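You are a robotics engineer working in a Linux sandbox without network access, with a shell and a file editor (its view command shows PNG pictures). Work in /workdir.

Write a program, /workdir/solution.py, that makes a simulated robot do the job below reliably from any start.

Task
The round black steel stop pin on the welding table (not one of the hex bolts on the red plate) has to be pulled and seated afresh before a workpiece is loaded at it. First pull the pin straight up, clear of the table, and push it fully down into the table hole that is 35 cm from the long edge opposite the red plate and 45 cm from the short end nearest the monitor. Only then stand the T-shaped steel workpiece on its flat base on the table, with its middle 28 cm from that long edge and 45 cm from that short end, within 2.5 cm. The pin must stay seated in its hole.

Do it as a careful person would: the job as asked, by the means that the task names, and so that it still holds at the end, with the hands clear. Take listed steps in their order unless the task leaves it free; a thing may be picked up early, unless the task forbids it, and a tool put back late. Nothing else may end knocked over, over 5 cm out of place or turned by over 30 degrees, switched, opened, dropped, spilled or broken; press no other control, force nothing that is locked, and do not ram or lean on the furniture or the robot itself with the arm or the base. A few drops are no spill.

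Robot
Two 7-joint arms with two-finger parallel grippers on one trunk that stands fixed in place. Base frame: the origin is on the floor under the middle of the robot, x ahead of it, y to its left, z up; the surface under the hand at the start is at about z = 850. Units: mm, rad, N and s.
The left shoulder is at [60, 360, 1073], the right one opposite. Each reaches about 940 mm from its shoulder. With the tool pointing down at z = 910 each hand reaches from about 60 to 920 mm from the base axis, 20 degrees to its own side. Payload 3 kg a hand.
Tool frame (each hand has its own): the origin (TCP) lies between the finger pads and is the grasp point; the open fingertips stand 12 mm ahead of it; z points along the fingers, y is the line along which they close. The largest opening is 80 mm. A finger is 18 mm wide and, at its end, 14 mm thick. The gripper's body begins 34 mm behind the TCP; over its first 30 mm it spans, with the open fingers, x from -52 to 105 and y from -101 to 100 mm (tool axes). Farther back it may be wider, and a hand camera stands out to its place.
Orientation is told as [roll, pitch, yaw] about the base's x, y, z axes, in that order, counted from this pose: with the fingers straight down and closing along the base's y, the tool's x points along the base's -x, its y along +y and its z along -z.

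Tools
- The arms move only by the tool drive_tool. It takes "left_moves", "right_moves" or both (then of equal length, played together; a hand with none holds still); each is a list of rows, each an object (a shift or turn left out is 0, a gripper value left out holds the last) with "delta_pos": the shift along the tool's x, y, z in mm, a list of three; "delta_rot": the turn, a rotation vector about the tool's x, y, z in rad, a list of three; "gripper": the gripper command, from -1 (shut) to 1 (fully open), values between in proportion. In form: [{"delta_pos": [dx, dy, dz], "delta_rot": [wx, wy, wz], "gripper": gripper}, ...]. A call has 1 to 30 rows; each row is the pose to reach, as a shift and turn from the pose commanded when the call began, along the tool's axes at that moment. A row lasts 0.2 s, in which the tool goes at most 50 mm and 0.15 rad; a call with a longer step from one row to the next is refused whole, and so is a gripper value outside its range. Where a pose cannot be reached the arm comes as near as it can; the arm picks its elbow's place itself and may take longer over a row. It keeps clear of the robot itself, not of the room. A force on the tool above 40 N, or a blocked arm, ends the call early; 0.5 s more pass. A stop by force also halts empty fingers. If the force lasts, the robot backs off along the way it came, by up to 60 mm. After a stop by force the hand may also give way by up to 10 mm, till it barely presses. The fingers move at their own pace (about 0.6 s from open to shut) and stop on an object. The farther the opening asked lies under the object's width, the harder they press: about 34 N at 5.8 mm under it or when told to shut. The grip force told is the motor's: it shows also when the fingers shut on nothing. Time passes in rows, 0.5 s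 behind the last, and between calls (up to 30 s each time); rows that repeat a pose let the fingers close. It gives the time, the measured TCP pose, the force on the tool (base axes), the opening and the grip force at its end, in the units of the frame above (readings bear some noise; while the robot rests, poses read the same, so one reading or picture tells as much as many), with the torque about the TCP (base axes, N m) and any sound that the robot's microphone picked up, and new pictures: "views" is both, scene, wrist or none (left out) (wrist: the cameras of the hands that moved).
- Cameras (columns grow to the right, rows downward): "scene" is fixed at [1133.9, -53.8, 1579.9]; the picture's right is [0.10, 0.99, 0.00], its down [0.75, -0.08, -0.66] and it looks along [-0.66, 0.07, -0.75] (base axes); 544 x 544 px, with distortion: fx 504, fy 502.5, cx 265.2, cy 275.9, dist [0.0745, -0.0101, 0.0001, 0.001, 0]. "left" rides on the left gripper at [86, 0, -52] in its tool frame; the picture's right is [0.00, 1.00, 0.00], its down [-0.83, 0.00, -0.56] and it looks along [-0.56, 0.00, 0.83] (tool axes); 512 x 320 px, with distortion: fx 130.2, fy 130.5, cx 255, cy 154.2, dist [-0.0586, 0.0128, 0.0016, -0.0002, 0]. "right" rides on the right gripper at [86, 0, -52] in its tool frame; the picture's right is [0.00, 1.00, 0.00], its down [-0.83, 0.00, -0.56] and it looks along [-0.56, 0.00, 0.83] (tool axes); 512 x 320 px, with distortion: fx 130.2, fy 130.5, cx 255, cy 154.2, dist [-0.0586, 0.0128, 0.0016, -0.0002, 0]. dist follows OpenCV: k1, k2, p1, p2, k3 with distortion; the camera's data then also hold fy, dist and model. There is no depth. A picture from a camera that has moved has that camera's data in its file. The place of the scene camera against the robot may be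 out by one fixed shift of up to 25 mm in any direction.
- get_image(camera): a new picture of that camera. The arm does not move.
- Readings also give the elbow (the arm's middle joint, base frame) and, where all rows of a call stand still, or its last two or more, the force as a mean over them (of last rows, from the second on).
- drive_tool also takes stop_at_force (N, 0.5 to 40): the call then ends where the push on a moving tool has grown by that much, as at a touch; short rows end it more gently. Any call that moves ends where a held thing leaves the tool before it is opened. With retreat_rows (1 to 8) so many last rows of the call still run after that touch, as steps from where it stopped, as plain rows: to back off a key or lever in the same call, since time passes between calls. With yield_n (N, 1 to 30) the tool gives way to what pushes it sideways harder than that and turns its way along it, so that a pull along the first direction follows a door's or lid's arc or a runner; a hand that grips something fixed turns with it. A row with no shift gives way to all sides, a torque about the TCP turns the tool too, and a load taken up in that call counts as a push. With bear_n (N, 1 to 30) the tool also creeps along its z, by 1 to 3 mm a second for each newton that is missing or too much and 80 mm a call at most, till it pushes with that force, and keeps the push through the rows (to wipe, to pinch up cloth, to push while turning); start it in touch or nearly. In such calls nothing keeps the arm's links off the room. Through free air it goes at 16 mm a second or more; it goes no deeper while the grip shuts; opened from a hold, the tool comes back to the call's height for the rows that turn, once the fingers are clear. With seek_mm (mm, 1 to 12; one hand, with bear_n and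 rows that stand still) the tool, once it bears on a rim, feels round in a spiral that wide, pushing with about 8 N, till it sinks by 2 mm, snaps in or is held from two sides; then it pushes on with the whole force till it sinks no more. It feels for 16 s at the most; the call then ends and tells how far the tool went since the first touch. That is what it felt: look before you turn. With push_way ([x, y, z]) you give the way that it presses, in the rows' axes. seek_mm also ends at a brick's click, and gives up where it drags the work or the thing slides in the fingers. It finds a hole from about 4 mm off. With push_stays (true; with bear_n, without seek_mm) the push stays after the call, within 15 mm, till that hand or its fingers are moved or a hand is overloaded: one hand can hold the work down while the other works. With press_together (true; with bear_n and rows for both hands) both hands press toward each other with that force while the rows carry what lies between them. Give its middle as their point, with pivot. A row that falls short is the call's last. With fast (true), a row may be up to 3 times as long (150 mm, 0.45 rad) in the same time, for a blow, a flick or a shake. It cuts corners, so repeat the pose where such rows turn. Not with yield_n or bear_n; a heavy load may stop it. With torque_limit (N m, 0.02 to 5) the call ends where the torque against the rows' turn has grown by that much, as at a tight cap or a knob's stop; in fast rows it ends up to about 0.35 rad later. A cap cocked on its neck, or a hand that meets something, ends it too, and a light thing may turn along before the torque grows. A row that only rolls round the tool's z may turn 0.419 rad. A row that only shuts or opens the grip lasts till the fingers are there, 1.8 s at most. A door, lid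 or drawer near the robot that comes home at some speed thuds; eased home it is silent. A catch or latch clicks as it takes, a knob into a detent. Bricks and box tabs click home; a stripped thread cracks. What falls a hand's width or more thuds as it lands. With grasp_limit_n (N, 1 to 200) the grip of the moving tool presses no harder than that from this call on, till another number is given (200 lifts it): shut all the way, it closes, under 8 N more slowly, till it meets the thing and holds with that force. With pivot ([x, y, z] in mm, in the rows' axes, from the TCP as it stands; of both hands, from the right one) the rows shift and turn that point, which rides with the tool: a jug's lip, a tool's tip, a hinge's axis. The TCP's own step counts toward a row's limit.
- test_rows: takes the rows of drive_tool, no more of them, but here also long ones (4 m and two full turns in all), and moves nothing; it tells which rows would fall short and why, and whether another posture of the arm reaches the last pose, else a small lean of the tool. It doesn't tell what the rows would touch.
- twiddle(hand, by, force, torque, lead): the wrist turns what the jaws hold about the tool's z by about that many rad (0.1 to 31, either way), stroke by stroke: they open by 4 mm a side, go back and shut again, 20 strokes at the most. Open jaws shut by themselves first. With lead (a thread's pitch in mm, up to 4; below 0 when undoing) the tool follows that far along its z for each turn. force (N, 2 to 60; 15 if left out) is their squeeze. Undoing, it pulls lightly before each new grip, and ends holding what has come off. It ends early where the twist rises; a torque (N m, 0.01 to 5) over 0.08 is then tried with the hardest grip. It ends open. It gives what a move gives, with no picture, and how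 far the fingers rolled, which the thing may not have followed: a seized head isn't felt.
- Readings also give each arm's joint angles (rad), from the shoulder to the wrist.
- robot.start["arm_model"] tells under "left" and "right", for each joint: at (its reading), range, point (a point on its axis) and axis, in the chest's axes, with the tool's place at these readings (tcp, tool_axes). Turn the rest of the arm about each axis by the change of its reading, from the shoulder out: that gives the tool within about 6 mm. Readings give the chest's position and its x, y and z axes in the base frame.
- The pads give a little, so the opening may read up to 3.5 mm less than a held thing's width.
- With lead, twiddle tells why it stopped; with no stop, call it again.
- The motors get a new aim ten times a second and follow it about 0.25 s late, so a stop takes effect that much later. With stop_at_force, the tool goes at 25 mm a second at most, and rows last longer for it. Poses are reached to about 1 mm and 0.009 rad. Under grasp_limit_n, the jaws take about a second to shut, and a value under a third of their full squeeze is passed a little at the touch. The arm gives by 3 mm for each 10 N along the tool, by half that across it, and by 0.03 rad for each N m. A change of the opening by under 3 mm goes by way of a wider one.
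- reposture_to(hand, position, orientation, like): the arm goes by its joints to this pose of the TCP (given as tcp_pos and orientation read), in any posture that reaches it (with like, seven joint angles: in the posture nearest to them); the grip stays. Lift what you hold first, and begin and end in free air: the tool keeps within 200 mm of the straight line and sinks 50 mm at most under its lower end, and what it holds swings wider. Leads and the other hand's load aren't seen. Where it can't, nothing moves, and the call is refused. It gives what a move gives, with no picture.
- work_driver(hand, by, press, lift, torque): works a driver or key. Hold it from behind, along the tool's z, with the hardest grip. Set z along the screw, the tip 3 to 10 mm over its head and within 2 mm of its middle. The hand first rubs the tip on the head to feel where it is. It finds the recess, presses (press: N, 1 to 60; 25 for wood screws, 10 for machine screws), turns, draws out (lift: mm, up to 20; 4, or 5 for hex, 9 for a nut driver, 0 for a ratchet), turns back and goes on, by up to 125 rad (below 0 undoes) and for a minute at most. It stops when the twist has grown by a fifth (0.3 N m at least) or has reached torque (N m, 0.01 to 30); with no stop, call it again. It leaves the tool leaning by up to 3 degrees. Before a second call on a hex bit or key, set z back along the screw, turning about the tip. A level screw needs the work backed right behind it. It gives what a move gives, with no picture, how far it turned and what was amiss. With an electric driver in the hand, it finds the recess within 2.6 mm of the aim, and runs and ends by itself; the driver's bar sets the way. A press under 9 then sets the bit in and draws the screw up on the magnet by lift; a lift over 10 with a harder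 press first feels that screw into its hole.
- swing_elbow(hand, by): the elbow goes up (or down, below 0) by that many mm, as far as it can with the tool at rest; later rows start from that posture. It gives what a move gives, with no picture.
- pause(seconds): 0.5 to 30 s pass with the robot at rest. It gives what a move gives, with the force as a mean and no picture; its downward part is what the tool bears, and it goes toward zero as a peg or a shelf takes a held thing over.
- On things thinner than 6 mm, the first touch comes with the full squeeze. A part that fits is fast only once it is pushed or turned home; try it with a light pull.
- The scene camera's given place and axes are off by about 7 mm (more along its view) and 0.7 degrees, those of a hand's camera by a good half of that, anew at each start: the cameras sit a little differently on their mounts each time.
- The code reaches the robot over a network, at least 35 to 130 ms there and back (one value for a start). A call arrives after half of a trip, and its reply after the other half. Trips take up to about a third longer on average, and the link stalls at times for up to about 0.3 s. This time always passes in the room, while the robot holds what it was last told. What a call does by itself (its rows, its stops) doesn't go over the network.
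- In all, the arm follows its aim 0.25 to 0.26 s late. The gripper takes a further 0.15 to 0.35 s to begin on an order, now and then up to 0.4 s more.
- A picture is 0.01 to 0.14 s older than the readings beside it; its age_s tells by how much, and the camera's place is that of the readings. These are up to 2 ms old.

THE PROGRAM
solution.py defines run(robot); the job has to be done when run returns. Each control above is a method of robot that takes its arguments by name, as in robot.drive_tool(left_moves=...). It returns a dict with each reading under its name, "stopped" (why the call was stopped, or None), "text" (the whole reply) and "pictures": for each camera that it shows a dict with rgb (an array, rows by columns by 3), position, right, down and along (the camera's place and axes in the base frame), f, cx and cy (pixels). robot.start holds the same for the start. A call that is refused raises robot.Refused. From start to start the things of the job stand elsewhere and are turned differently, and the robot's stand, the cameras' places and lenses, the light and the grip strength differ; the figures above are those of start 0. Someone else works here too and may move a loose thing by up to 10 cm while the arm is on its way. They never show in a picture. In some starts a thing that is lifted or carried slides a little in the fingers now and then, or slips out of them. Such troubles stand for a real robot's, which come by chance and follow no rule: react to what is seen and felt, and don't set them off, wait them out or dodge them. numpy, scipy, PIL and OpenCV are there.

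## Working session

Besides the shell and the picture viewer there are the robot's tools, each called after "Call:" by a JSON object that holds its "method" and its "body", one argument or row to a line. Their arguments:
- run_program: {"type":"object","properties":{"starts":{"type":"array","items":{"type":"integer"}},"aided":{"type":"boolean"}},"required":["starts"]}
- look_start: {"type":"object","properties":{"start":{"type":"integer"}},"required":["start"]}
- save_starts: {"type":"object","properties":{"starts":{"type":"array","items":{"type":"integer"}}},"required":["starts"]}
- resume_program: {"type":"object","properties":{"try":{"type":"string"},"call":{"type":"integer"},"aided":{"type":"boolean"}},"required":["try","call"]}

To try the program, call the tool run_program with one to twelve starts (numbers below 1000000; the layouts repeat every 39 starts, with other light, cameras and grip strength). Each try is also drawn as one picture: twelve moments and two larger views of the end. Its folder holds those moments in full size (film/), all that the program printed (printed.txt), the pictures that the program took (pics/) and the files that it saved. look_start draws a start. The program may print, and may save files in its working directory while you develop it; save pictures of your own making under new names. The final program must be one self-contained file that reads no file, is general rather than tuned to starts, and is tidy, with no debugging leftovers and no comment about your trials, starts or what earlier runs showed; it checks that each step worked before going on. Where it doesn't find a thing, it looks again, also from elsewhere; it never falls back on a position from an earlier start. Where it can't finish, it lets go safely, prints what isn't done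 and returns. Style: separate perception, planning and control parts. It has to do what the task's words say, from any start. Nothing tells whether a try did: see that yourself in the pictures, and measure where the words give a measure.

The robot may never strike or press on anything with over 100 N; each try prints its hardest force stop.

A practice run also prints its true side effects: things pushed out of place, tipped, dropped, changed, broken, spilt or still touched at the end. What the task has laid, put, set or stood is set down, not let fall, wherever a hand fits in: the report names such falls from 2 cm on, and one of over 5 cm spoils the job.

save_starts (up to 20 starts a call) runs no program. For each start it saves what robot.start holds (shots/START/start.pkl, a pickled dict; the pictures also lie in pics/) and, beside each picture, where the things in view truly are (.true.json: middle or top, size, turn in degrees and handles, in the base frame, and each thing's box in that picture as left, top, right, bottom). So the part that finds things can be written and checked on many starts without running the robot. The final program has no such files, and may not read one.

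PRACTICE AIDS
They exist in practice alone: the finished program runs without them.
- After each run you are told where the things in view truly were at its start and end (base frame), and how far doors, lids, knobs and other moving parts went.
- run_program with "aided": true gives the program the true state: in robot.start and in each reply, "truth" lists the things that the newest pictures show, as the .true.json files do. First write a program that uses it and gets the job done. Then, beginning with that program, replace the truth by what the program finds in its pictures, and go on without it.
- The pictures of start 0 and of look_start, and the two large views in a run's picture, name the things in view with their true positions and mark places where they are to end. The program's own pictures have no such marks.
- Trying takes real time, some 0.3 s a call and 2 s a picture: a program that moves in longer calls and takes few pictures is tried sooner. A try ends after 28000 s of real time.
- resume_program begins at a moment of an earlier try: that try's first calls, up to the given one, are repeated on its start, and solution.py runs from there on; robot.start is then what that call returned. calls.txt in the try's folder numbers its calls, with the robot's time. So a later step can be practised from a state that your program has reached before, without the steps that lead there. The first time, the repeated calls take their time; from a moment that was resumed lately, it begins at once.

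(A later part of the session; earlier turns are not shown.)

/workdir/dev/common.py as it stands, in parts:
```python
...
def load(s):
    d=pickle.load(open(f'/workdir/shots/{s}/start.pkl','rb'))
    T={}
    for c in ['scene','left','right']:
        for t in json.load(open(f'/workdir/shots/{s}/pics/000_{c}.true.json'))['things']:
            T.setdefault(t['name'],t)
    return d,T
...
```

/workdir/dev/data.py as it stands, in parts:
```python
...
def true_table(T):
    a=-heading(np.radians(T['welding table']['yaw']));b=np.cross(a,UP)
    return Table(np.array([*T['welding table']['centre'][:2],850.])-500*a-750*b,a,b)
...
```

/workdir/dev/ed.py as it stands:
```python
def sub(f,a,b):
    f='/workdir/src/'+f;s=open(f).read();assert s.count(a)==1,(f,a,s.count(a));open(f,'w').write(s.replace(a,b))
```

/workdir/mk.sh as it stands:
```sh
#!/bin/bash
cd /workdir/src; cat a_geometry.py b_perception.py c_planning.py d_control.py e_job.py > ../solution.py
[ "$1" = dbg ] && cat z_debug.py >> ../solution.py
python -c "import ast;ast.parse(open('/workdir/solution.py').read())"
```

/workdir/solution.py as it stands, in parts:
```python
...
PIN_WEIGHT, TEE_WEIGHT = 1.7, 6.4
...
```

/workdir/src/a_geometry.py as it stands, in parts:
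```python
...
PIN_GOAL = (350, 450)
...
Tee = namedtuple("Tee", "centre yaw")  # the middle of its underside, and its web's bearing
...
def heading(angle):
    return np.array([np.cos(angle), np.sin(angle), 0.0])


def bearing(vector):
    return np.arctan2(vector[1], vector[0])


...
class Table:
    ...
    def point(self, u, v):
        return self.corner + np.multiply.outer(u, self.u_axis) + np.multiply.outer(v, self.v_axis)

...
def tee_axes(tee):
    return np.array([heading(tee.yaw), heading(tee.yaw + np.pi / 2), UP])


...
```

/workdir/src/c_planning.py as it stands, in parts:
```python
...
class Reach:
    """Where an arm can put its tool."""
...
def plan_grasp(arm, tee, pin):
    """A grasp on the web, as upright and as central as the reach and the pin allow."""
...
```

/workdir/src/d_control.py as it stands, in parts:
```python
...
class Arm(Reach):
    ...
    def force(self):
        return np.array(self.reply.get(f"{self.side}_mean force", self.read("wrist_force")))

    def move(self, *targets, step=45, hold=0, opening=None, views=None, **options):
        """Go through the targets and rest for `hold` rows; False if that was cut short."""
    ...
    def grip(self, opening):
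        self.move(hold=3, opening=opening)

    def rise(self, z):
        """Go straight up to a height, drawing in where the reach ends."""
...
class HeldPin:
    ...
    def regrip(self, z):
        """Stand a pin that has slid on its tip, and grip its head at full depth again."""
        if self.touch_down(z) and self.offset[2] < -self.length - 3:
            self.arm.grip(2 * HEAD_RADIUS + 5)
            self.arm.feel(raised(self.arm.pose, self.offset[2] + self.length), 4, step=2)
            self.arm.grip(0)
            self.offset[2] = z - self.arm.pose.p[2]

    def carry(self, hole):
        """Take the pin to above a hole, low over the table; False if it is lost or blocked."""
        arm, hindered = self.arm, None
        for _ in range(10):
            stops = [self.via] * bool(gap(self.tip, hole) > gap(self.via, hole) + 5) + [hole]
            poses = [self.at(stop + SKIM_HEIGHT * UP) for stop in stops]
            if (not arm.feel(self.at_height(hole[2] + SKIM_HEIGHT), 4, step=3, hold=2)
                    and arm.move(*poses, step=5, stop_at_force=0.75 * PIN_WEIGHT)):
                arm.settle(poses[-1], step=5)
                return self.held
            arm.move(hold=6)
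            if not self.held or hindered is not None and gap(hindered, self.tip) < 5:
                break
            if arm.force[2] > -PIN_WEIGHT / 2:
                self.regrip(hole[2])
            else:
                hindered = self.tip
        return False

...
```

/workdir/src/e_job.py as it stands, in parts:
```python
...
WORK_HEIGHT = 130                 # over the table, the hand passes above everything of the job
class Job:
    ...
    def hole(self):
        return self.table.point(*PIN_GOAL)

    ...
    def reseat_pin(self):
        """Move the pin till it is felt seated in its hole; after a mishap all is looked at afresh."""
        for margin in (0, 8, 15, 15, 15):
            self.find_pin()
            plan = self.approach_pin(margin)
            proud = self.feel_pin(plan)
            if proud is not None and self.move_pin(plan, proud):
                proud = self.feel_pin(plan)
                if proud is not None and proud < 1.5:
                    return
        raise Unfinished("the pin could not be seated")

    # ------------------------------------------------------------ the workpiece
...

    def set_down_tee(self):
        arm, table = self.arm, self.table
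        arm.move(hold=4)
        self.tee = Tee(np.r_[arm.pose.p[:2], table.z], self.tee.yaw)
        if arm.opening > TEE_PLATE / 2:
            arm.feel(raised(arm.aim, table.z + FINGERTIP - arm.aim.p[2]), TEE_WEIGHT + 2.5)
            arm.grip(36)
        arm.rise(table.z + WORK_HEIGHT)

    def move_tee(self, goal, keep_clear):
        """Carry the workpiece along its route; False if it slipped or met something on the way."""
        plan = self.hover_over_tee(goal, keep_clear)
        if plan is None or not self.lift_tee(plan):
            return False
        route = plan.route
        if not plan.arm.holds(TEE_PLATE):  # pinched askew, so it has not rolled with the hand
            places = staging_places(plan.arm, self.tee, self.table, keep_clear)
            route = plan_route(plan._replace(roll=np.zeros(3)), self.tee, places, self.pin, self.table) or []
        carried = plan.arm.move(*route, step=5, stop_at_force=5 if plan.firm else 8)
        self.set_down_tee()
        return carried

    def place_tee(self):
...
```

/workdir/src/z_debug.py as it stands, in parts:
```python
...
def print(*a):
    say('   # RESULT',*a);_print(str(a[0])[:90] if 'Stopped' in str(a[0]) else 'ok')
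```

Call:
{"method": "run_program", "body": {
  "starts": [468,469,470,471,472,474,476,477,483,484,485,486]
}}

```text
start 468: the program ran to its end; ended at 176 s after 59 calls; force stops 0; side effects: none; picture: runs/031_start468/film.png
truly, at the start (base frame, mm): steel stop pin middle [750.0, 250.0, 855.0], turned 180.0 degrees; fifth row seventh column table hole top [750.0, 50.0, 824.0], turned 180.0 degrees; tacked steel tee middle [696.0, -260.0, 875.0], turned 180.0 degrees; welding table middle [900.0, -250.0, 425.0], turned 180.0 degrees
truly, at the end (base frame, mm): steel stop pin middle [750.0, 50.0, 855.0], turned -180.0 degrees; fifth row seventh column table hole top [750.0, 50.0, 824.0], turned 180.0 degrees; tacked steel tee middle [679.0, 52.0, 875.0], turned -180.0 degrees; welding table middle [900.0, -250.0, 425.0], turned 180.0 degrees; sooty gas nozzle middle [1054.0, -302.0, 883.0], turned -93.0 degrees
The pin is seated in its hole and the workpiece stands at it.

start 469: the program ran to its end; ended at 285 s after 100 calls; force stops 0; side effects: none; picture: runs/031_start469/film.png
truly, at the start (base frame, mm): steel stop pin middle [750.0, 200.0, 855.0], turned 180.0 degrees; fifth row seventh column table hole top [750.0, 0.0, 824.0], turned 180.0 degrees; tacked steel tee middle [841.0, -31.0, 875.0], turned 180.0 degrees; welding table middle [900.0, -300.0, 425.0], turned 180.0 degrees
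truly, at the end (base frame, mm): steel stop pin middle [750.0, 0.0, 855.0], turned 173.0 degrees; fifth row seventh column table hole top [750.0, 0.0, 824.0], turned 180.0 degrees; tacked steel tee middle [680.0, -1.0, 875.0], turned -180.0 degrees; welding table middle [900.0, -300.0, 425.0], turned 180.0 degrees; pliers handle middle [525.0, -684.0, 856.0], turned to -0.0 degrees (shut 24.0, open 0.0)
truly, parts that move: pliers handle turns from 24 (shut) to 0 (open) degrees: -0 at the start, -0 to -0 on the way, -0 at the end
The pin is seated in its hole and the workpiece stands at it.

start 470: the program ran to its end; ended at 203 s after 67 calls; force stops 0; side effects: none; picture: runs/031_start470/film.png
truly, at the start (base frame, mm): steel stop pin middle [750.0, 300.0, 855.0], turned -180.0 degrees; fifth row seventh column table hole top [750.0, 100.0, 824.0], turned -180.0 degrees; tacked steel tee middle [771.0, -112.0, 875.0], turned 180.0 degrees; welding table middle [900.0, -200.0, 425.0], turned -180.0 degrees
truly, at the end (base frame, mm): steel stop pin middle [750.0, 100.0, 855.0], turned -180.0 degrees; fifth row seventh column table hole top [750.0, 100.0, 824.0], turned -180.0 degrees; tacked steel tee middle [679.0, 101.0, 875.0], turned 180.0 degrees; welding table middle [900.0, -200.0, 425.0], turned -180.0 degrees
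The pin is seated in its hole and the workpiece stands at it.

start 471: the program ran to its end; ended at 211 s after 71 calls; force stops 0; side effects: none; picture: runs/031_start471/film.png
truly, at the start (base frame, mm): steel stop pin middle [750.0, 300.0, 855.0], turned -180.0 degrees; fifth row seventh column table hole top [750.0, 100.0, 824.0], turned -180.0 degrees; tacked steel tee middle [919.0, 48.0, 875.0], turned -180.0 degrees; welding table middle [900.0, -200.0, 425.0], turned -180.0 degrees
truly, at the end (base frame, mm): steel stop pin middle [750.0, 100.0, 855.0], turned -180.0 degrees; fifth row seventh column table hole top [750.0, 100.0, 824.0], turned -180.0 degrees; tacked steel tee middle [681.0, 100.0, 875.0], turned -180.0 degrees; welding table middle [900.0, -200.0, 425.0], turned -180.0 degrees; pliers handle middle [526.0, -588.0, 856.0], turned to -0.0 degrees (shut 24.0, open 0.0); welding pliers middle [542.0, -615.0, 857.0], turned -173.0 degrees
truly, parts that move: pliers handle turns from 24 (shut) to 0 (open) degrees: -0 at the start, -0 to -0 on the way, -0 at the end
The pin is seated in its hole and the workpiece stands at it.

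start 472: the program ran to its end; ended at 171 s after 58 calls; force stops 0; side effects: none; picture: runs/031_start472/film.png
truly, at the start (base frame, mm): steel stop pin middle [750.0, 250.0, 855.0], turned 180.0 degrees; fifth row seventh column table hole top [750.0, 50.0, 824.0], turned 180.0 degrees; tacked steel tee middle [707.0, -188.0, 875.0], turned 180.0 degrees; welding table middle [900.0, -250.0, 425.0], turned 180.0 degrees
truly, at the end (base frame, mm): steel stop pin middle [750.0, 50.0, 855.0], turned -179.0 degrees; fifth row seventh column table hole top [750.0, 50.0, 824.0], turned 180.0 degrees; tacked steel tee middle [679.0, 50.0, 875.0], turned -180.0 degrees; welding table middle [900.0, -250.0, 425.0], turned 180.0 degrees; sooty gas nozzle middle [1054.0, -302.0, 883.0], turned -93.0 degrees
truly, parts that move: pliers handle turns from 24 (shut) to 0 (open) degrees: -0 at the start, -0 to -0 on the way, -0 at the end
The pin is seated in its hole and the workpiece stands at it.

start 474: the program ran to its end; ended at 180 s after 59 calls; force stops 0; side effects: none; picture: runs/031_start474/film.png
truly, at the start (base frame, mm): steel stop pin middle [750.0, 200.0, 855.0], turned 180.0 degrees; fifth row seventh column table hole top [750.0, 0.0, 824.0], turned 180.0 degrees; tacked steel tee middle [668.0, -315.0, 875.0], turned 180.0 degrees; welding table middle [900.0, -300.0, 425.0], turned 180.0 degrees
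truly, at the end (base frame, mm): steel stop pin middle [750.0, 0.0, 855.0], turned 180.0 degrees; fifth row seventh column table hole top [750.0, 0.0, 824.0], turned 180.0 degrees; tacked steel tee middle [680.0, 0.0, 875.0], turned 180.0 degrees; welding table middle [900.0, -300.0, 425.0], turned 180.0 degrees; sooty gas nozzle middle [1054.0, -352.0, 883.0], turned -93.0 degrees
The pin is seated in its hole and the workpiece stands at it.

start 476: the program ran to its end; ended at 214 s after 68 calls; force stops 0; side effects: none; picture: runs/031_start476/film.png
truly, at the start (base frame, mm): steel stop pin middle [750.0, 250.0, 855.0], turned 180.0 degrees; fifth row seventh column table hole top [750.0, 50.0, 824.0], turned 180.0 degrees; tacked steel tee middle [880.0, -108.0, 875.0], turned 180.0 degrees; welding table middle [900.0, -250.0, 425.0], turned 180.0 degrees
truly, at the end (base frame, mm): steel stop pin middle [750.0, 50.0, 855.0], turned -178.0 degrees; fifth row seventh column table hole top [750.0, 50.0, 824.0], turned 180.0 degrees; tacked steel tee middle [680.0, 51.0, 875.0], turned 180.0 degrees; welding table middle [900.0, -250.0, 425.0], turned 180.0 degrees; pliers handle middle [525.0, -654.0, 856.0], turned to -0.0 degrees (shut 24.0, open 0.0); welding pliers middle [541.0, -681.0, 857.0], turned -173.0 degrees
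truly, parts that move: pliers handle turns from 24 (shut) to 0 (open) degrees: -0 at the start, -0 to -0 on the way, -0 at the end
The pin is seated in its hole and the workpiece stands at it.

start 477: the program ran to its end; ended at 216 s after 71 calls; force stops 0; side effects: none; picture: runs/031_start477/film.png
truly, at the start (base frame, mm): steel stop pin middle [750.0, 300.0, 855.0], turned 180.0 degrees; fifth row seventh column table hole top [750.0, 100.0, 824.0], turned 180.0 degrees; tacked steel tee middle [898.0, -32.0, 875.0], turned 180.0 degrees; welding table middle [900.0, -200.0, 425.0], turned 180.0 degrees
truly, at the end (base frame, mm): steel stop pin middle [750.0, 100.0, 855.0], turned -180.0 degrees; fifth row seventh column table hole top [750.0, 100.0, 824.0], turned 180.0 degrees; tacked steel tee middle [679.0, 101.0, 875.0], turned -180.0 degrees; welding table middle [900.0, -200.0, 425.0], turned 180.0 degrees
The pin is seated in its hole and the workpiece stands at it.

start 483: the program ran to its end; ended at 192 s after 64 calls; force stops 0; side effects: none; picture: runs/031_start483/film.png
truly, at the start (base frame, mm): steel stop pin middle [800.0, 250.0, 855.0], turned 180.0 degrees; fifth row seventh column table hole top [800.0, 50.0, 824.0], turned 180.0 degrees; tacked steel tee middle [880.0, 44.0, 875.0], turned 180.0 degrees; welding table middle [950.0, -250.0, 425.0], turned 180.0 degrees
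truly, at the end (base frame, mm): steel stop pin middle [800.0, 50.0, 855.0], turned -179.0 degrees; fifth row seventh column table hole top [800.0, 50.0, 824.0], turned 180.0 degrees; tacked steel tee middle [729.0, 52.0, 875.0], turned -180.0 degrees; welding table middle [950.0, -250.0, 425.0], turned 180.0 degrees; sooty gas nozzle middle [1104.0, -302.0, 883.0], turned -93.0 degrees
The pin is seated in its hole and the workpiece stands at it.

start 484: the program ran to its end; ended at 228 s after 70 calls; force stops 0; side effects: none; picture: runs/031_start484/film.png
truly, at the start (base frame, mm): steel stop pin middle [800.0, 250.0, 855.0], turned 180.0 degrees; fifth row seventh column table hole top [800.0, 50.0, 824.0], turned 180.0 degrees; tacked steel tee middle [929.0, -88.0, 875.0], turned 180.0 degrees; welding table middle [950.0, -250.0, 425.0], turned 180.0 degrees
truly, at the end (base frame, mm): steel stop pin middle [800.0, 50.0, 855.0], turned -179.0 degrees; fifth row seventh column table hole top [800.0, 50.0, 824.0], turned 180.0 degrees; tacked steel tee middle [729.0, 51.0, 875.0], turned -180.0 degrees; welding table middle [950.0, -250.0, 425.0], turned 180.0 degrees; sooty gas nozzle middle [1104.0, -302.0, 883.0], turned -93.0 degrees
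The pin is seated in its hole and the workpiece stands at it.

start 485: the program ran to its end; ended at 227 s after 77 calls; force stops 0; side effects: none; picture: runs/031_start485/film.png
truly, at the start (base frame, mm): steel stop pin middle [750.0, 300.0, 855.0], turned 180.0 degrees; fifth row seventh column table hole top [750.0, 100.0, 824.0], turned 180.0 degrees; tacked steel tee middle [729.0, -195.0, 875.0], turned 180.0 degrees; welding table middle [900.0, -200.0, 425.0], turned 180.0 degrees
truly, at the end (base frame, mm): steel stop pin middle [750.0, 100.0, 855.0], turned -179.0 degrees; fifth row seventh column table hole top [750.0, 100.0, 824.0], turned 180.0 degrees; tacked steel tee middle [680.0, 100.0, 875.0], turned 180.0 degrees; welding table middle [900.0, -200.0, 425.0], turned 180.0 degrees; pliers handle middle [525.0, -602.0, 856.0], turned to -0.0 degrees (shut 24.0, open 0.0); welding pliers middle [541.0, -629.0, 857.0], turned -173.0 degrees
truly, parts that move: pliers handle turns from 24 (shut) to 0 (open) degrees: -0 at the start, -0 to -0 on the way, -0 at the end
The pin is seated in its hole and the workpiece stands at it.

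start 486: the program ran to its end; ended at 253 s after 91 calls; force stops 0; side effects: none; picture: runs/031_start486/film.png
truly, at the start (base frame, mm): steel stop pin middle [800.0, 200.0, 855.0], turned 180.0 degrees; fifth row seventh column table hole top [800.0, 0.0, 824.0], turned 180.0 degrees; tacked steel tee middle [713.0, -273.0, 875.0], turned 180.0 degrees; welding table middle [950.0, -300.0, 425.0], turned 180.0 degrees
truly, at the end (base frame, mm): steel stop pin middle [800.0, 0.0, 855.0], turned -180.0 degrees; fifth row seventh column table hole top [800.0, 0.0, 824.0], turned 180.0 degrees; tacked steel tee middle [730.0, 1.0, 875.0], turned 180.0 degrees; welding table middle [950.0, -300.0, 425.0], turned 180.0 degrees; sooty gas nozzle middle [1104.0, -352.0, 883.0], turned -93.0 degrees
The pin is seated in its hole and the workpiece stands at it.
```

Call:
{"method": "run_program", "body": {
  "starts": [488,489,491,492,493,494,495,496,498,499,500,502]
}}

```text
start 488: the program ran to its end; ended at 217 s after 79 calls; force stops 0; side effects: none; picture: runs/032_start488/film.png
truly, at the start (base frame, mm): steel stop pin middle [750.0, 250.0, 855.0], turned 180.0 degrees; fifth row seventh column table hole top [750.0, 50.0, 824.0], turned 180.0 degrees; tacked steel tee middle [816.0, -207.0, 875.0], turned 180.0 degrees; welding table middle [900.0, -250.0, 425.0], turned 180.0 degrees
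truly, at the end (base frame, mm): steel stop pin middle [750.0, 50.0, 855.0], turned -179.0 degrees; fifth row seventh column table hole top [750.0, 50.0, 824.0], turned 180.0 degrees; tacked steel tee middle [682.0, 51.0, 875.0], turned 180.0 degrees; welding table middle [900.0, -250.0, 425.0], turned 180.0 degrees; sooty gas nozzle middle [1054.0, -302.0, 883.0], turned -93.0 degrees
truly, parts that move: pliers handle turns from 24 (shut) to 0 (open) degrees: -0 at the start, -0 to -0 on the way, -0 at the end
The pin is seated in its hole and the workpiece stands at it.

start 489: the program ran to its end; ended at 186 s after 63 calls; force stops 0; side effects: none; picture: runs/032_start489/film.png
truly, at the start (base frame, mm): steel stop pin middle [750.0, 300.0, 855.0], turned 169.0 degrees; fifth row seventh column table hole top [750.0, 0.0, 824.0], turned 180.0 degrees; tacked steel tee middle [808.0, -175.0, 875.0], turned 180.0 degrees; welding table middle [900.0, -300.0, 425.0], turned 180.0 degrees
truly, at the end (base frame, mm): steel stop pin middle [750.0, 0.0, 855.0], turned 169.0 degrees; fifth row seventh column table hole top [750.0, 0.0, 824.0], turned 180.0 degrees; tacked steel tee middle [679.0, 0.0, 875.0], turned 180.0 degrees; welding table middle [900.0, -300.0, 425.0], turned 180.0 degrees; sooty gas nozzle middle [1054.0, -352.0, 883.0], turned -93.0 degrees
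The pin is seated in its hole and the workpiece stands at it.

start 491: the program ran to its end; ended at 180 s after 59 calls; force stops 0; side effects: none; picture: runs/032_start491/film.png
truly, at the start (base frame, mm): steel stop pin middle [750.0, 250.0, 855.0], turned 180.0 degrees; fifth row seventh column table hole top [750.0, 50.0, 824.0], turned 180.0 degrees; tacked steel tee middle [692.0, -242.0, 875.0], turned 180.0 degrees; welding table middle [900.0, -250.0, 425.0], turned 180.0 degrees
truly, at the end (base frame, mm): steel stop pin middle [750.0, 50.0, 855.0], turned -179.0 degrees; fifth row seventh column table hole top [750.0, 50.0, 824.0], turned 180.0 degrees; tacked steel tee middle [683.0, 51.0, 875.0], turned 180.0 degrees; welding table middle [900.0, -250.0, 425.0], turned 180.0 degrees; sooty gas nozzle middle [1054.0, -302.0, 883.0], turned -93.0 degrees
The pin is seated in its hole and the workpiece stands at it.

start 492: the program ran to its end; ended at 179 s after 62 calls; force stops 0; side effects: none; picture: runs/032_start492/film.png
truly, at the start (base frame, mm): steel stop pin middle [750.0, 250.0, 855.0], turned 180.0 degrees; fifth row seventh column table hole top [750.0, 50.0, 824.0], turned 180.0 degrees; tacked steel tee middle [805.0, -95.0, 875.0], turned 180.0 degrees; welding table middle [900.0, -250.0, 425.0], turned 180.0 degrees
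truly, at the end (base frame, mm): steel stop pin middle [750.0, 50.0, 855.0], turned 180.0 degrees; fifth row seventh column table hole top [750.0, 50.0, 824.0], turned 180.0 degrees; tacked steel tee middle [681.0, 49.0, 875.0], turned 180.0 degrees; welding table middle [900.0, -250.0, 425.0], turned 180.0 degrees
The pin is seated in its hole and the workpiece stands at it.

start 493: the program ran to its end; ended at 202 s after 71 calls; force stops 0; side effects: none; picture: runs/032_start493/film.png
truly, at the start (base frame, mm): steel stop pin middle [750.0, 200.0, 855.0], turned 180.0 degrees; fifth row seventh column table hole top [750.0, 0.0, 824.0], turned 180.0 degrees; tacked steel tee middle [748.0, -173.0, 875.0], turned 180.0 degrees; welding table middle [900.0, -300.0, 425.0], turned 180.0 degrees
truly, at the end (base frame, mm): steel stop pin middle [750.0, 0.0, 855.0], turned 179.0 degrees; fifth row seventh column table hole top [750.0, 0.0, 824.0], turned 180.0 degrees; tacked steel tee middle [681.0, 1.0, 875.0], turned 180.0 degrees; welding table middle [900.0, -300.0, 425.0], turned 180.0 degrees
The pin is seated in its hole and the workpiece stands at it.

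start 494: the program ran to its end; ended at 193 s after 65 calls; force stops 0; side effects: none; picture: runs/032_start494/film.png
truly, at the start (base frame, mm): steel stop pin middle [750.0, 250.0, 855.0], turned -180.0 degrees; fifth row seventh column table hole top [750.0, 50.0, 824.0], turned -180.0 degrees; tacked steel tee middle [724.0, -258.0, 875.0], turned -180.0 degrees; welding table middle [900.0, -250.0, 425.0], turned -180.0 degrees
truly, at the end (base frame, mm): steel stop pin middle [750.0, 50.0, 855.0], turned -179.0 degrees; fifth row seventh column table hole top [750.0, 50.0, 824.0], turned -180.0 degrees; tacked steel tee middle [680.0, 50.0, 875.0], turned -180.0 degrees; welding table middle [900.0, -250.0, 425.0], turned -180.0 degrees; sooty gas nozzle middle [1054.0, -302.0, 883.0], turned -93.0 degrees
The pin is seated in its hole and the workpiece stands at it.

start 495: the program ran to its end; ended at 168 s after 58 calls; force stops 0; side effects: none; picture: runs/032_start495/film.png
truly, at the start (base frame, mm): steel stop pin middle [750.0, 300.0, 855.0], turned -180.0 degrees; fifth row seventh column table hole top [750.0, 100.0, 824.0], turned -180.0 degrees; tacked steel tee middle [848.0, 34.0, 875.0], turned -180.0 degrees; welding table middle [900.0, -200.0, 425.0], turned -180.0 degrees
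truly, at the end (base frame, mm): steel stop pin middle [750.0, 100.0, 855.0], turned -179.0 degrees; fifth row seventh column table hole top [750.0, 100.0, 824.0], turned -180.0 degrees; tacked steel tee middle [679.0, 98.0, 875.0], turned -180.0 degrees; welding table middle [900.0, -200.0, 425.0], turned -180.0 degrees
The pin is seated in its hole and the workpiece stands at it.

start 496: the program ran to its end; ended at 179 s after 60 calls; force stops 0; side effects: none; picture: runs/032_start496/film.png
truly, at the start (base frame, mm): steel stop pin middle [750.0, 200.0, 855.0], turned -180.0 degrees; fifth row seventh column table hole top [750.0, 0.0, 824.0], turned -180.0 degrees; tacked steel tee middle [741.0, -179.0, 875.0], turned -180.0 degrees; welding table middle [900.0, -300.0, 425.0], turned -180.0 degrees
truly, at the end (base frame, mm): steel stop pin middle [750.0, 0.0, 855.0], turned -180.0 degrees; fifth row seventh column table hole top [750.0, 0.0, 824.0], turned -180.0 degrees; tacked steel tee middle [683.0, -1.0, 875.0], turned -180.0 degrees; welding table middle [900.0, -300.0, 425.0], turned -180.0 degrees
The pin is seated in its hole and the workpiece stands at it.

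start 498: the program ran to its end; ended at 190 s after 62 calls; force stops 0; side effects: none; picture: runs/032_start498/film.png
truly, at the start (base frame, mm): steel stop pin middle [750.0, 150.0, 855.0], turned 180.0 degrees; fifth row seventh column table hole top [750.0, -50.0, 824.0], turned 180.0 degrees; tacked steel tee middle [869.0, -239.0, 875.0], turned 180.0 degrees; welding table middle [900.0, -350.0, 425.0], turned 180.0 degrees
truly, at the end (base frame, mm): steel stop pin middle [750.0, -50.0, 855.0], turned 180.0 degrees; fifth row seventh column table hole top [750.0, -50.0, 824.0], turned 180.0 degrees; tacked steel tee middle [678.0, -52.0, 875.0], turned -180.0 degrees; welding table middle [900.0, -350.0, 425.0], turned 180.0 degrees; sooty gas nozzle middle [1054.0, -402.0, 883.0], turned -93.0 degrees
The pin is seated in its hole and the workpiece stands at it.

start 499: the program ran to its end; ended at 191 s after 66 calls; force stops 0; side effects: none; picture: runs/032_start499/film.png
truly, at the start (base frame, mm): steel stop pin middle [750.0, 300.0, 855.0], turned 180.0 degrees; fifth row seventh column table hole top [750.0, 100.0, 824.0], turned 180.0 degrees; tacked steel tee middle [708.0, -169.0, 875.0], turned 180.0 degrees; welding table middle [900.0, -200.0, 425.0], turned 180.0 degrees
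truly, at the end (base frame, mm): steel stop pin middle [750.0, 100.0, 855.0], turned -180.0 degrees; fifth row seventh column table hole top [750.0, 100.0, 824.0], turned 180.0 degrees; tacked steel tee middle [681.0, 100.0, 875.0], turned 180.0 degrees; welding table middle [900.0, -200.0, 425.0], turned 180.0 degrees; pliers handle middle [525.0, -646.0, 856.0], turned to -0.0 degrees (shut 24.0, open 0.0); welding pliers middle [541.0, -673.0, 857.0], turned -173.0 degrees
truly, parts that move: pliers handle turns from 24 (shut) to 0 (open) degrees: -0 at the start, -0 to -0 on the way, -0 at the end
The pin is seated in its hole and the workpiece stands at it.

start 500: the program ran to its end; ended at 231 s after 69 calls; force stops 0; side effects: none; picture: runs/032_start500/film.png
truly, at the start (base frame, mm): steel stop pin middle [750.0, 300.0, 855.0], turned 180.0 degrees; fifth row seventh column table hole top [750.0, 100.0, 824.0], turned 180.0 degrees; tacked steel tee middle [889.0, -70.0, 875.0], turned 180.0 degrees; welding table middle [900.0, -200.0, 425.0], turned 180.0 degrees
truly, at the end (base frame, mm): steel stop pin middle [750.0, 100.0, 855.0], turned 180.0 degrees; fifth row seventh column table hole top [750.0, 100.0, 824.0], turned 180.0 degrees; tacked steel tee middle [682.0, 98.0, 875.0], turned -180.0 degrees; welding table middle [900.0, -200.0, 425.0], turned 180.0 degrees; pliers handle middle [525.0, -648.0, 856.0], turned to -0.0 degrees (shut 24.0, open 0.0); welding pliers middle [541.0, -675.0, 857.0], turned -173.0 degrees
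truly, parts that move: pliers handle turns from 24 (shut) to 0 (open) degrees: -0 at the start, -0 to -0 on the way, -0 at the end
The pin is seated in its hole and the workpiece stands at it.

start 502: the program ran to its end; ended at 205 s after 66 calls; force stops 0; side effects: none; picture: runs/032_start502/film.png
truly, at the start (base frame, mm): steel stop pin middle [750.0, 300.0, 855.0], turned 180.0 degrees; fifth row seventh column table hole top [750.0, 100.0, 824.0], turned 180.0 degrees; tacked steel tee middle [772.0, -206.0, 875.0], turned 180.0 degrees; welding table middle [900.0, -200.0, 425.0], turned 180.0 degrees
truly, at the end (base frame, mm): steel stop pin middle [750.0, 100.0, 855.0], turned -179.0 degrees; fifth row seventh column table hole top [750.0, 100.0, 824.0], turned 180.0 degrees; tacked steel tee middle [681.0, 98.0, 875.0], turned 180.0 degrees; welding table middle [900.0, -200.0, 425.0], turned 180.0 degrees
The pin is seated in its hole and the workpiece stands at it.
```

```bash
cd /workdir && cp solution.py dev/solution_36of36.py && cd dev && python - <<'E'
from ed import sub
sub('e_job.py','''    def set_down_tee(self):
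        arm, table = self.arm, self.table
''','''    def set_down_tee(self):
        """Lower the workpiece till the table bears it, and let go."""
        arm, table = self.arm, self.table
''')
sub('e_job.py','''            arm.grip(36)
        arm.rise(table.z + WORK_HEIGHT)
''','''            arm.grip(36)
        else:
            print("The workpiece is no longer in the fingers; looking for it.")
        arm.rise(table.z + WORK_HEIGHT)
''')
sub('e_job.py','''        carried = plan.arm.move(*route, step=5, stop_at_force=5 if plan.firm else 8)
''','''        carried = plan.arm.move(*route, step=5, stop_at_force=5 if plan.firm else 8)
        if not carried:
            print("The workpiece slipped or met something on its way.")
''')
sub('e_job.py','''                if proud is not None and proud < 1.5:
                    return
''','''                if proud is not None and proud < 1.5:
                    return
            print("The pin is not seated yet; looking again.")
''')
sub('d_control.py','''            if arm.force[2] > -PIN_WEIGHT / 2:
                self.regrip(hole[2])
            else:
                hindered = self.tip
''','''            print("The pin slipped or met something on its way.")
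            if arm.force[2] > -PIN_WEIGHT / 2:
                self.regrip(hole[2])
            else:
                hindered = self.tip
''')
E
cd /workdir && ./mk.sh && diff dev/solution_36of36.py solution.py
```

```text
884a885
>             print("The pin slipped or met something on its way.")
1141a1143
>             print("The pin is not seated yet; looking again.")
1182a1185
>         """Lower the workpiece till the table bears it, and let go."""
1188a1192,1193
>         else:
>             print("The workpiece is no longer in the fingers; looking for it.")
1200a1206,1207
>         if not carried:
>             print("The workpiece slipped or met something on its way.")
```

Call:
{"method": "run_program", "body": {
  "starts": [39035,39036,39037,78005,117007,156019,195022,234029,273033,312016,351013,390001]
}}

```text
start 39035: the program ran to its end; ended at 179 s after 58 calls; force stops 0; side effects: none; picture: runs/033_start39035/film.png
truly, at the start (base frame, mm): steel stop pin middle [750.0, 250.0, 855.0], turned -180.0 degrees; fifth row seventh column table hole top [750.0, 50.0, 824.0], turned -180.0 degrees; tacked steel tee middle [756.0, -159.0, 875.0], turned 180.0 degrees; welding table middle [900.0, -250.0, 425.0], turned -180.0 degrees
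truly, at the end (base frame, mm): steel stop pin middle [750.0, 50.0, 855.0], turned -180.0 degrees; fifth row seventh column table hole top [750.0, 50.0, 824.0], turned -180.0 degrees; tacked steel tee middle [680.0, 52.0, 875.0], turned -180.0 degrees; welding table middle [900.0, -250.0, 425.0], turned -180.0 degrees; sooty gas nozzle middle [1054.0, -302.0, 883.0], turned -93.0 degrees
truly, parts that move: pliers handle turns from 24 (shut) to 0 (open) degrees: -0 at the start, -0 to -0 on the way, -0 at the end
The pin is seated in its hole and the workpiece stands at it.

start 39036: the program ran to its end; ended at 179 s after 60 calls; force stops 0; side effects: none; picture: runs/033_start39036/film.png
truly, at the start (base frame, mm): steel stop pin middle [750.0, 250.0, 855.0], turned 180.0 degrees; fifth row seventh column table hole top [750.0, 50.0, 824.0], turned 180.0 degrees; tacked steel tee middle [814.0, -96.0, 875.0], turned 180.0 degrees; welding table middle [900.0, -250.0, 425.0], turned 180.0 degrees
truly, at the end (base frame, mm): steel stop pin middle [750.0, 50.0, 855.0], turned -179.0 degrees; fifth row seventh column table hole top [750.0, 50.0, 824.0], turned 180.0 degrees; tacked steel tee middle [681.0, 52.0, 875.0], turned 180.0 degrees; welding table middle [900.0, -250.0, 425.0], turned 180.0 degrees; sooty gas nozzle middle [1054.0, -302.0, 883.0], turned -93.0 degrees
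The pin is seated in its hole and the workpiece stands at it.

start 39037: the program ran to its end; ended at 196 s after 65 calls; force stops 0; side effects: none; picture: runs/033_start39037/film.png
truly, at the start (base frame, mm): steel stop pin middle [750.0, 300.0, 855.0], turned 180.0 degrees; fifth row seventh column table hole top [750.0, 100.0, 824.0], turned 180.0 degrees; tacked steel tee middle [807.0, -223.0, 875.0], turned 180.0 degrees; welding table middle [900.0, -200.0, 425.0], turned 180.0 degrees
truly, at the end (base frame, mm): steel stop pin middle [750.0, 100.0, 855.0], turned -180.0 degrees; fifth row seventh column table hole top [750.0, 100.0, 824.0], turned 180.0 degrees; tacked steel tee middle [681.0, 91.0, 875.0], turned 180.0 degrees; welding table middle [900.0, -200.0, 425.0], turned 180.0 degrees
The pin is seated in its hole and the workpiece stands at it.

start 78005: the program ran to its end; ended at 194 s after 65 calls; force stops 0; side effects: none; picture: runs/033_start78005/film.png
truly, at the start (base frame, mm): steel stop pin middle [200.0, -800.0, 855.0], turned 90.0 degrees; fifth row seventh column table hole top [0.0, -800.0, 824.0], turned 90.0 degrees; tacked steel tee middle [7.0, -1061.0, 875.0], turned 90.0 degrees; welding table middle [-300.0, -950.0, 425.0], turned 90.0 degrees
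truly, at the end (base frame, mm): steel stop pin middle [0.0, -800.0, 855.0], turned 91.0 degrees; fifth row seventh column table hole top [0.0, -800.0, 824.0], turned 90.0 degrees; tacked steel tee middle [1.0, -730.0, 875.0], turned 90.0 degrees; welding table middle [-300.0, -950.0, 425.0], turned 90.0 degrees
The pin is seated in its hole and the workpiece stands at it.

start 117007: the program ran to its end; ended at 229 s after 78 calls; force stops 0; side effects: none; picture: runs/033_start117007/film.png
truly, at the start (base frame, mm): steel stop pin middle [750.0, 250.0, 855.0], turned 180.0 degrees; fifth row seventh column table hole top [750.0, 50.0, 824.0], turned 180.0 degrees; tacked steel tee middle [724.0, -45.0, 875.0], turned 180.0 degrees; welding table middle [900.0, -250.0, 425.0], turned 180.0 degrees
truly, at the end (base frame, mm): steel stop pin middle [750.0, 50.0, 855.0], turned -180.0 degrees; fifth row seventh column table hole top [750.0, 50.0, 824.0], turned 180.0 degrees; tacked steel tee middle [679.0, 50.0, 875.0], turned 180.0 degrees; welding table middle [900.0, -250.0, 425.0], turned 180.0 degrees; sooty gas nozzle middle [1054.0, -302.0, 883.0], turned -93.0 degrees
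The pin is seated in its hole and the workpiece stands at it.

start 156019: the program ran to its end; ended at 201 s after 64 calls; force stops 0; side effects: none; picture: runs/033_start156019/film.png
truly, at the start (base frame, mm): steel stop pin middle [750.0, 300.0, 855.0], turned 10.0 degrees; fifth row seventh column table hole top [750.0, 0.0, 824.0], turned 180.0 degrees; tacked steel tee middle [790.0, -8.0, 875.0], turned 180.0 degrees; welding table middle [900.0, -300.0, 425.0], turned 180.0 degrees
truly, at the end (base frame, mm): steel stop pin middle [750.0, 0.0, 855.0], turned 12.0 degrees; fifth row seventh column table hole top [750.0, 0.0, 824.0], turned 180.0 degrees; tacked steel tee middle [681.0, 0.0, 875.0], turned 180.0 degrees; welding table middle [900.0, -300.0, 425.0], turned 180.0 degrees; sooty gas nozzle middle [1054.0, -352.0, 883.0], turned -93.0 degrees
The pin is seated in its hole and the workpiece stands at it.

start 195022: the program ran to its end; ended at 179 s after 60 calls; force stops 0; side effects: none; picture: runs/033_start195022/film.png
truly, at the start (base frame, mm): steel stop pin middle [750.0, 300.0, 855.0], turned 180.0 degrees; fifth row seventh column table hole top [750.0, 100.0, 824.0], turned 180.0 degrees; tacked steel tee middle [794.0, -13.0, 875.0], turned 180.0 degrees; welding table middle [900.0, -200.0, 425.0], turned 180.0 degrees
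truly, at the end (base frame, mm): steel stop pin middle [750.0, 100.0, 855.0], turned 180.0 degrees; fifth row seventh column table hole top [750.0, 100.0, 824.0], turned 180.0 degrees; tacked steel tee middle [680.0, 98.0, 875.0], turned 180.0 degrees; welding table middle [900.0, -200.0, 425.0], turned 180.0 degrees
The pin is seated in its hole and the workpiece stands at it.

start 234029: the program ran to its end; ended at 243 s after 80 calls; force stops 0; side effects: none; picture: runs/033_start234029/film.png
truly, at the start (base frame, mm): steel stop pin middle [566.0, -71.0, 855.0], turned -135.0 degrees; fifth row seventh column table hole top [707.0, -212.0, 824.0], turned -135.0 degrees; tacked steel tee middle [939.0, -83.0, 875.0], turned -135.0 degrees; welding table middle [1025.0, -318.0, 425.0], turned -135.0 degrees
truly, at the end (base frame, mm): steel stop pin middle [707.0, -212.0, 855.0], turned -135.0 degrees; fifth row seventh column table hole top [707.0, -212.0, 824.0], turned -135.0 degrees; tacked steel tee middle [659.0, -262.0, 875.0], turned -135.0 degrees; welding table middle [1025.0, -318.0, 425.0], turned -135.0 degrees
The pin is seated in its hole and the workpiece stands at it.

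start 273033: the program ran to its end; ended at 216 s after 73 calls; force stops 0; side effects: none; picture: runs/033_start273033/film.png
truly, at the start (base frame, mm): steel stop pin middle [800.0, 250.0, 855.0], turned 180.0 degrees; fifth row seventh column table hole top [800.0, 50.0, 824.0], turned 180.0 degrees; tacked steel tee middle [850.0, -12.0, 875.0], turned 180.0 degrees; welding table middle [950.0, -250.0, 425.0], turned 180.0 degrees
truly, at the end (base frame, mm): steel stop pin middle [800.0, 50.0, 855.0], turned -179.0 degrees; fifth row seventh column table hole top [800.0, 50.0, 824.0], turned 180.0 degrees; tacked steel tee middle [729.0, 50.0, 875.0], turned -180.0 degrees; welding table middle [950.0, -250.0, 425.0], turned 180.0 degrees; sooty gas nozzle middle [1104.0, -302.0, 883.0], turned -93.0 degrees
truly, parts that move: pliers handle turns from 24 (shut) to 0 (open) degrees: -0 at the start, -0 to -0 on the way, -0 at the end
The workpiece slipped or met something on its way.
The pin is seated in its hole and the workpiece stands at it.

start 312016: the program ran to its end; ended at 175 s after 61 calls; force stops 0; side effects: none; picture: runs/033_start312016/film.png
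truly, at the start (base frame, mm): steel stop pin middle [800.0, 250.0, 855.0], turned 180.0 degrees; fifth row seventh column table hole top [800.0, 50.0, 824.0], turned 180.0 degrees; tacked steel tee middle [929.0, -88.0, 875.0], turned 180.0 degrees; welding table middle [950.0, -250.0, 425.0], turned 180.0 degrees
truly, at the end (base frame, mm): steel stop pin middle [800.0, 50.0, 855.0], turned -177.0 degrees; fifth row seventh column table hole top [800.0, 50.0, 824.0], turned 180.0 degrees; tacked steel tee middle [994.0, -21.0, 875.0], turned 179.0 degrees; welding table middle [950.0, -250.0, 425.0], turned 180.0 degrees; sooty gas nozzle middle [1104.0, -302.0, 883.0], turned -93.0 degrees
Stopped: the workpiece is out of reach or cannot be carried past the pin. Not done: stand the workpiece in its place; confirm that the pin has stayed seated.

start 351013: the program ran to its end; ended at 258 s after 81 calls; force stops 0; side effects: none; picture: runs/033_start351013/film.png
truly, at the start (base frame, mm): steel stop pin middle [750.0, 250.0, 855.0], turned 180.0 degrees; fifth row seventh column table hole top [750.0, 50.0, 824.0], turned 180.0 degrees; tacked steel tee middle [936.0, -131.0, 875.0], turned 180.0 degrees; welding table middle [900.0, -250.0, 425.0], turned 180.0 degrees
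truly, at the end (base frame, mm): steel stop pin middle [750.0, 50.0, 855.0], turned -179.0 degrees; fifth row seventh column table hole top [750.0, 50.0, 824.0], turned 180.0 degrees; tacked steel tee middle [679.0, 49.0, 875.0], turned -180.0 degrees; welding table middle [900.0, -250.0, 425.0], turned 180.0 degrees; sooty gas nozzle middle [1054.0, -302.0, 883.0], turned -93.0 degrees
The pin is seated in its hole and the workpiece stands at it.

start 390001: the program ran to its end; ended at 190 s after 64 calls; force stops 0; side effects: none; picture: runs/033_start390001/film.png
truly, at the start (base frame, mm): steel stop pin middle [750.0, 200.0, 855.0], turned 180.0 degrees; fifth row seventh column table hole top [750.0, 0.0, 824.0], turned 180.0 degrees; tacked steel tee middle [841.0, -31.0, 875.0], turned 180.0 degrees; welding table middle [900.0, -300.0, 425.0], turned 180.0 degrees
truly, at the end (base frame, mm): steel stop pin middle [750.0, 0.0, 855.0], turned -180.0 degrees; fifth row seventh column table hole top [750.0, 0.0, 824.0], turned 180.0 degrees; tacked steel tee middle [680.0, 0.0, 875.0], turned 180.0 degrees; welding table middle [900.0, -300.0, 425.0], turned 180.0 degrees; sooty gas nozzle middle [1054.0, -352.0, 883.0], turned -93.0 degrees
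truly, parts that move: pliers handle turns from 24 (shut) to 0 (open) degrees: -0 at the start, -0 to -0 on the way, -0 at the end
The pin is seated in its hole and the workpiece stands at it.
```

View /workdir/runs/033_start312016/film.png

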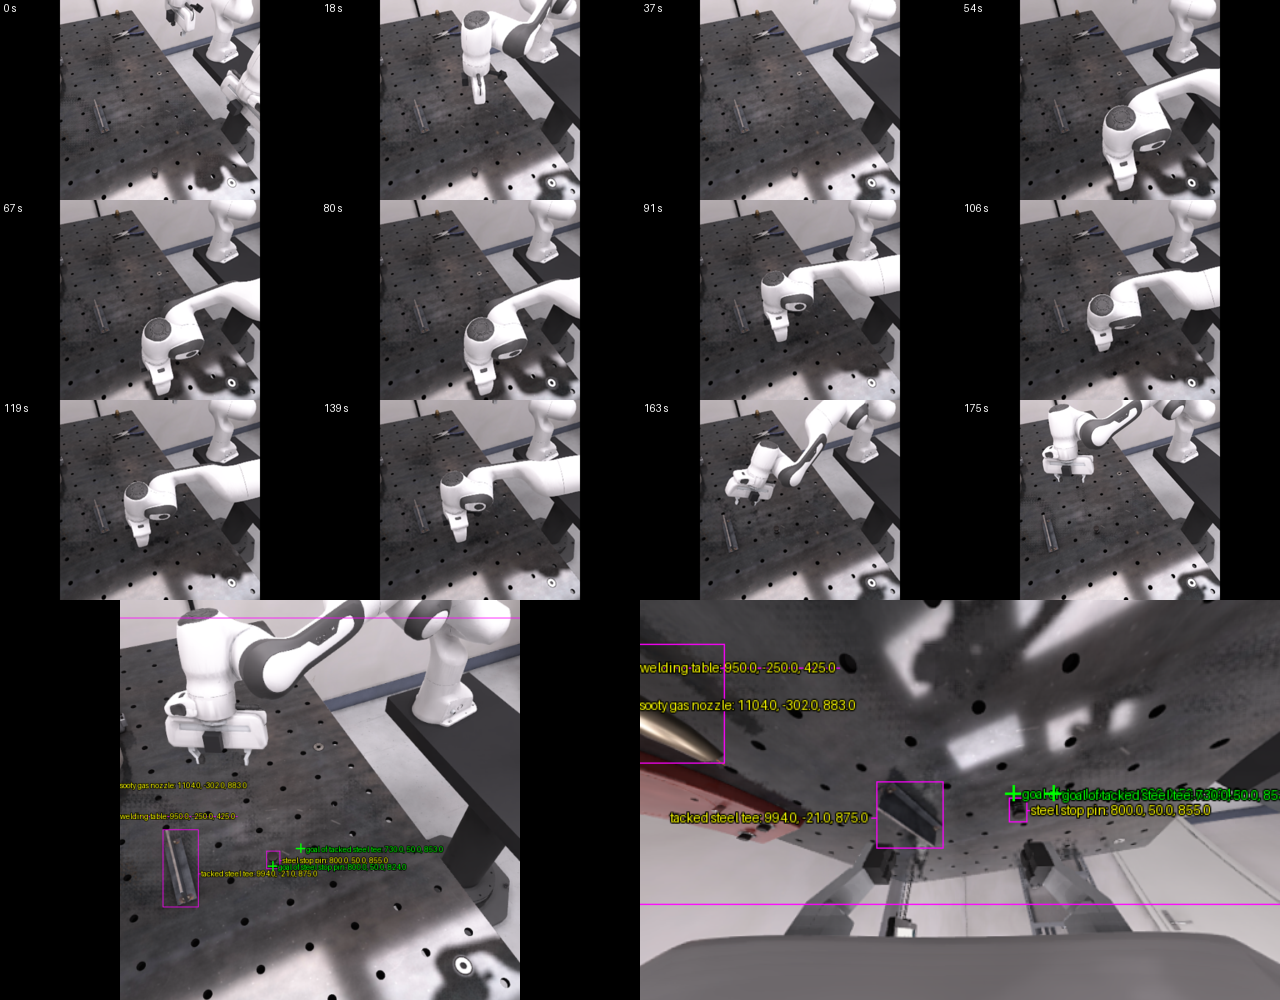

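```bash
cd /workdir && cat runs/033_start312016/printed.txt && ls runs/033_start312016/pics && tail -15 runs/033_start312016/calls.txt && cmp solution.py runs/033_start312016/solution.py && ls dev && ls shots | head -5
```

```text
Stopped: the workpiece is out of reach or cannot be carried past the pin. Not done: stand the workpiece in its place; confirm that the pin has stayed seated.
000_left.json
000_left.png
000_right.json
000_right.png
000_scene.json
000_scene.png
002_right.json
002_right.png
003_right.json
003_right.png
005_right.json
005_right.png
006_right.json
006_right.png
009_left.json
009_left.png
013_right.json
013_right.png
016_left.json
016_left.png
017_left.json
017_left.png
076_right.json
076_right.png
077_right.json
077_right.png
080_right.json
080_right.png
081_right.json
081_right.png
47 130.8 s drive_tool
48 132.0 s drive_tool
49 133.4 s drive_tool
50 134.6 s drive_tool
51 136.3 s drive_tool
52 138.9 s drive_tool
53 143.5 s drive_tool
54 144.7 s drive_tool
55 145.9 s drive_tool
56 150.0 s drive_tool
57 154.1 s drive_tool
58 162.7 s drive_tool
59 165.4 s drive_tool
60 169.4 s drive_tool
61 175.3 s drive_tool
common.py
core1.py
data.py
ed.py
exp_ins.py
inject_carry.json
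lib0.py
mkset.py
mon.pkl
o1.txt
ortho.py
reach.py
reach2.py
res_hand.pkl
res_scene.pkl
s.sh
sheet.py
show.py
solution_36of36.py
summ.py
t_all.py
t_held.py
t_lat.py
t_mon.py
t_mon2.py
t_near.py
t_out.py
t_pin.py
t_pin4.py
t_reach.py
t_show.py
t_tee.py
t_tee2.py
t_tee3.py
test_plan.py
views.pkl
0
1
10
11
12
```

```bash
cd /workdir/dev && cat t_reach.py | head -50; cat data.py | head -40; ls ../shots | tr '\n' ' '
```

```text
from data import *
S=pickle.load(open('../shots/0/start.pkl','rb'));arms=[Reach(S,s) for s in('left','right')]
print([(a.mid_yaw,a.free_yaw,a.shoulder) for a in arms])
for y in(-76,-200,-360):
    for D in range(900,970,10):
        x=60+np.sqrt(D*D-(y+360)**2);t=time.time();tee=Tee(np.array([x,y,850.]),np.radians(92));p=plan_tee(arms,tee,np.array([750,50,850.]))
        if not p: print(y,D,None);break
        loc=tee_axes(tee)@(p.grasp.p-tee.centre);r=np.linalg.norm(p.roll);depth=12+(50-loc[2])*np.cos(r)-(abs(loc[1])+3)*np.sin(r)
        print(y,D,'roll %.0f lean %.0f'%(np.degrees(r),np.degrees(np.arccos(-p.grasp.R[2,2]))),loc.round(),'open',p.opening,'depth %.0f'%depth,'slack %.0f'%p.arm.slack(p.grasp.p,p.grasp.R[:,2]),'%.1fs'%(time.time()-t))
import sys,glob,pickle,time,os
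sys.path.insert(0,'/workdir/dev')
for f in('a_geometry','b_perception','c_planning'): exec(open(f'/workdir/src/{f}.py').read())
def logs(*pats):
    for pat in pats:
        for d in sorted(glob.glob(f'/workdir/runs/{pat}')):
            if os.path.exists(d+'/log.pkl'): yield d.split('/')[-1],pickle.load(open(d+'/log.pkl','rb'))
def truth_of(log):
    T={}
    for _,_,r in log[:4]:
        for t in r.get('truth',[]): T.setdefault(t['name'],t)
    return T
def true_table(T):
    a=-heading(np.radians(T['welding table']['yaw']));b=np.cross(a,UP)
    return Table(np.array([*T['welding table']['centre'][:2],850.])-500*a-750*b,a,b)
def mkview(side,r,mounts):
    R=Rotation.from_euler('xyz',r[side+'_orientation']).as_matrix()@TOOL_DOWN
    return View(r['pictures'][side],mounts[side],(Pose(np.array(r[side+'_tcp_pos']),R),r[side+'_gripper_width']))
0 1 10 11 12 13 14 15 16 17 18 19 2 20 21 22 23 24 25 26 27 28 29 3 30 31 32 33 34 35 36 37 38 39 4 5 6 7 8 9 
```

```bash
cd /workdir/dev && cat > t_shift.py <<'E'
from data import *
import json
S=pickle.load(open('../shots/0/start.pkl','rb'));arms=[Reach(S,s) for s in('left','right')]
lay=[]
for n in range(39):
    T={}
    for f in glob.glob(f'../shots/{n}/**/*.true.json',recursive=True):
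        j=json.load(open(f))
        for t in (j if isinstance(j,list) else j.get('things',j)): T.setdefault(t['name'],t)
    if 'tacked steel tee' not in T or 'welding table' not in T: print(n,'missing',list(T));continue
    tab=true_table(T);c=np.array([*T['tacked steel tee']['centre'][:2],850.])
    lay.append((n,tab,Tee(c,bearing(tab.v_axis))))
pickle.dump([(n,t.corner,t.u_axis,t.v_axis,*tee) for n,t,tee in lay],open('layouts.pkl','wb'))
def dist(tee,pt):
    return min(np.linalg.norm(tee.centre+np.array([s*pt[0],k*pt[1],pt[2]])@tee_axes(tee)-a.shoulder) for a in arms for s in(1,-1,0) for k in ((1,-1) if pt[1]>=0 else ()))
rng=np.random.default_rng(0);out=[]
for n,tab,tee in lay:
    for a in np.arange(24)*np.pi/12:
        r=rng.uniform(55,97);t=Tee(tee.centre+r*heading(a),tee.yaw)
        web=dist(t,(75,0,47));base=dist(t,(76,14,6))
        ok=True
        if web>900: ok=any(plan_grasp(arm,t,tab.point(*PIN_GOAL)) for arm in arms)
        out.append((n,web,base,ok))
out=np.array(out,float);np.save('shift.npy',out)
print('ungraspable share',1-out[:,3].mean())
print('max graspable web',out[out[:,3]>0,1].max(),'min ungraspable',out[out[:,3]==0,1].min())
bad=out[out[:,3]==0]
for lim in(950,960,970,975,980,990,1000,1020): print(lim,'web',(bad[:,1]<lim).sum(),'base',(bad[:,2]<lim).sum(),'of',len(bad),'/',len(out))
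print({int(n):int((bad[:,0]==n).sum()) for n in set(bad[:,0])})
t=Tee(np.array([994,-21,850.]),np.pi/2);print(dist(t,(75,0,47)),dist(t,(76,14,6)))
E
OMP_NUM_THREADS=1 timeout 550 python t_shift.py
```

```text
ungraspable share 0.04914529914529919
max graspable web 942.8093085784336 min ungraspable 941.806650185983
950 web 9 base 12 of 46 / 936
960 web 18 base 24 of 46 / 936
970 web 25 base 29 of 46 / 936
975 web 29 base 35 of 46 / 936
980 web 35 base 36 of 46 / 936
990 web 40 base 43 of 46 / 936
1000 web 44 base 46 of 46 / 936
1020 web 46 base 46 of 46 / 936
{32: 2, 3: 8, 8: 1, 9: 6, 10: 2, 13: 7, 14: 1, 15: 2, 16: 9, 29: 8}
986.377219931604 981.1024513270772
```

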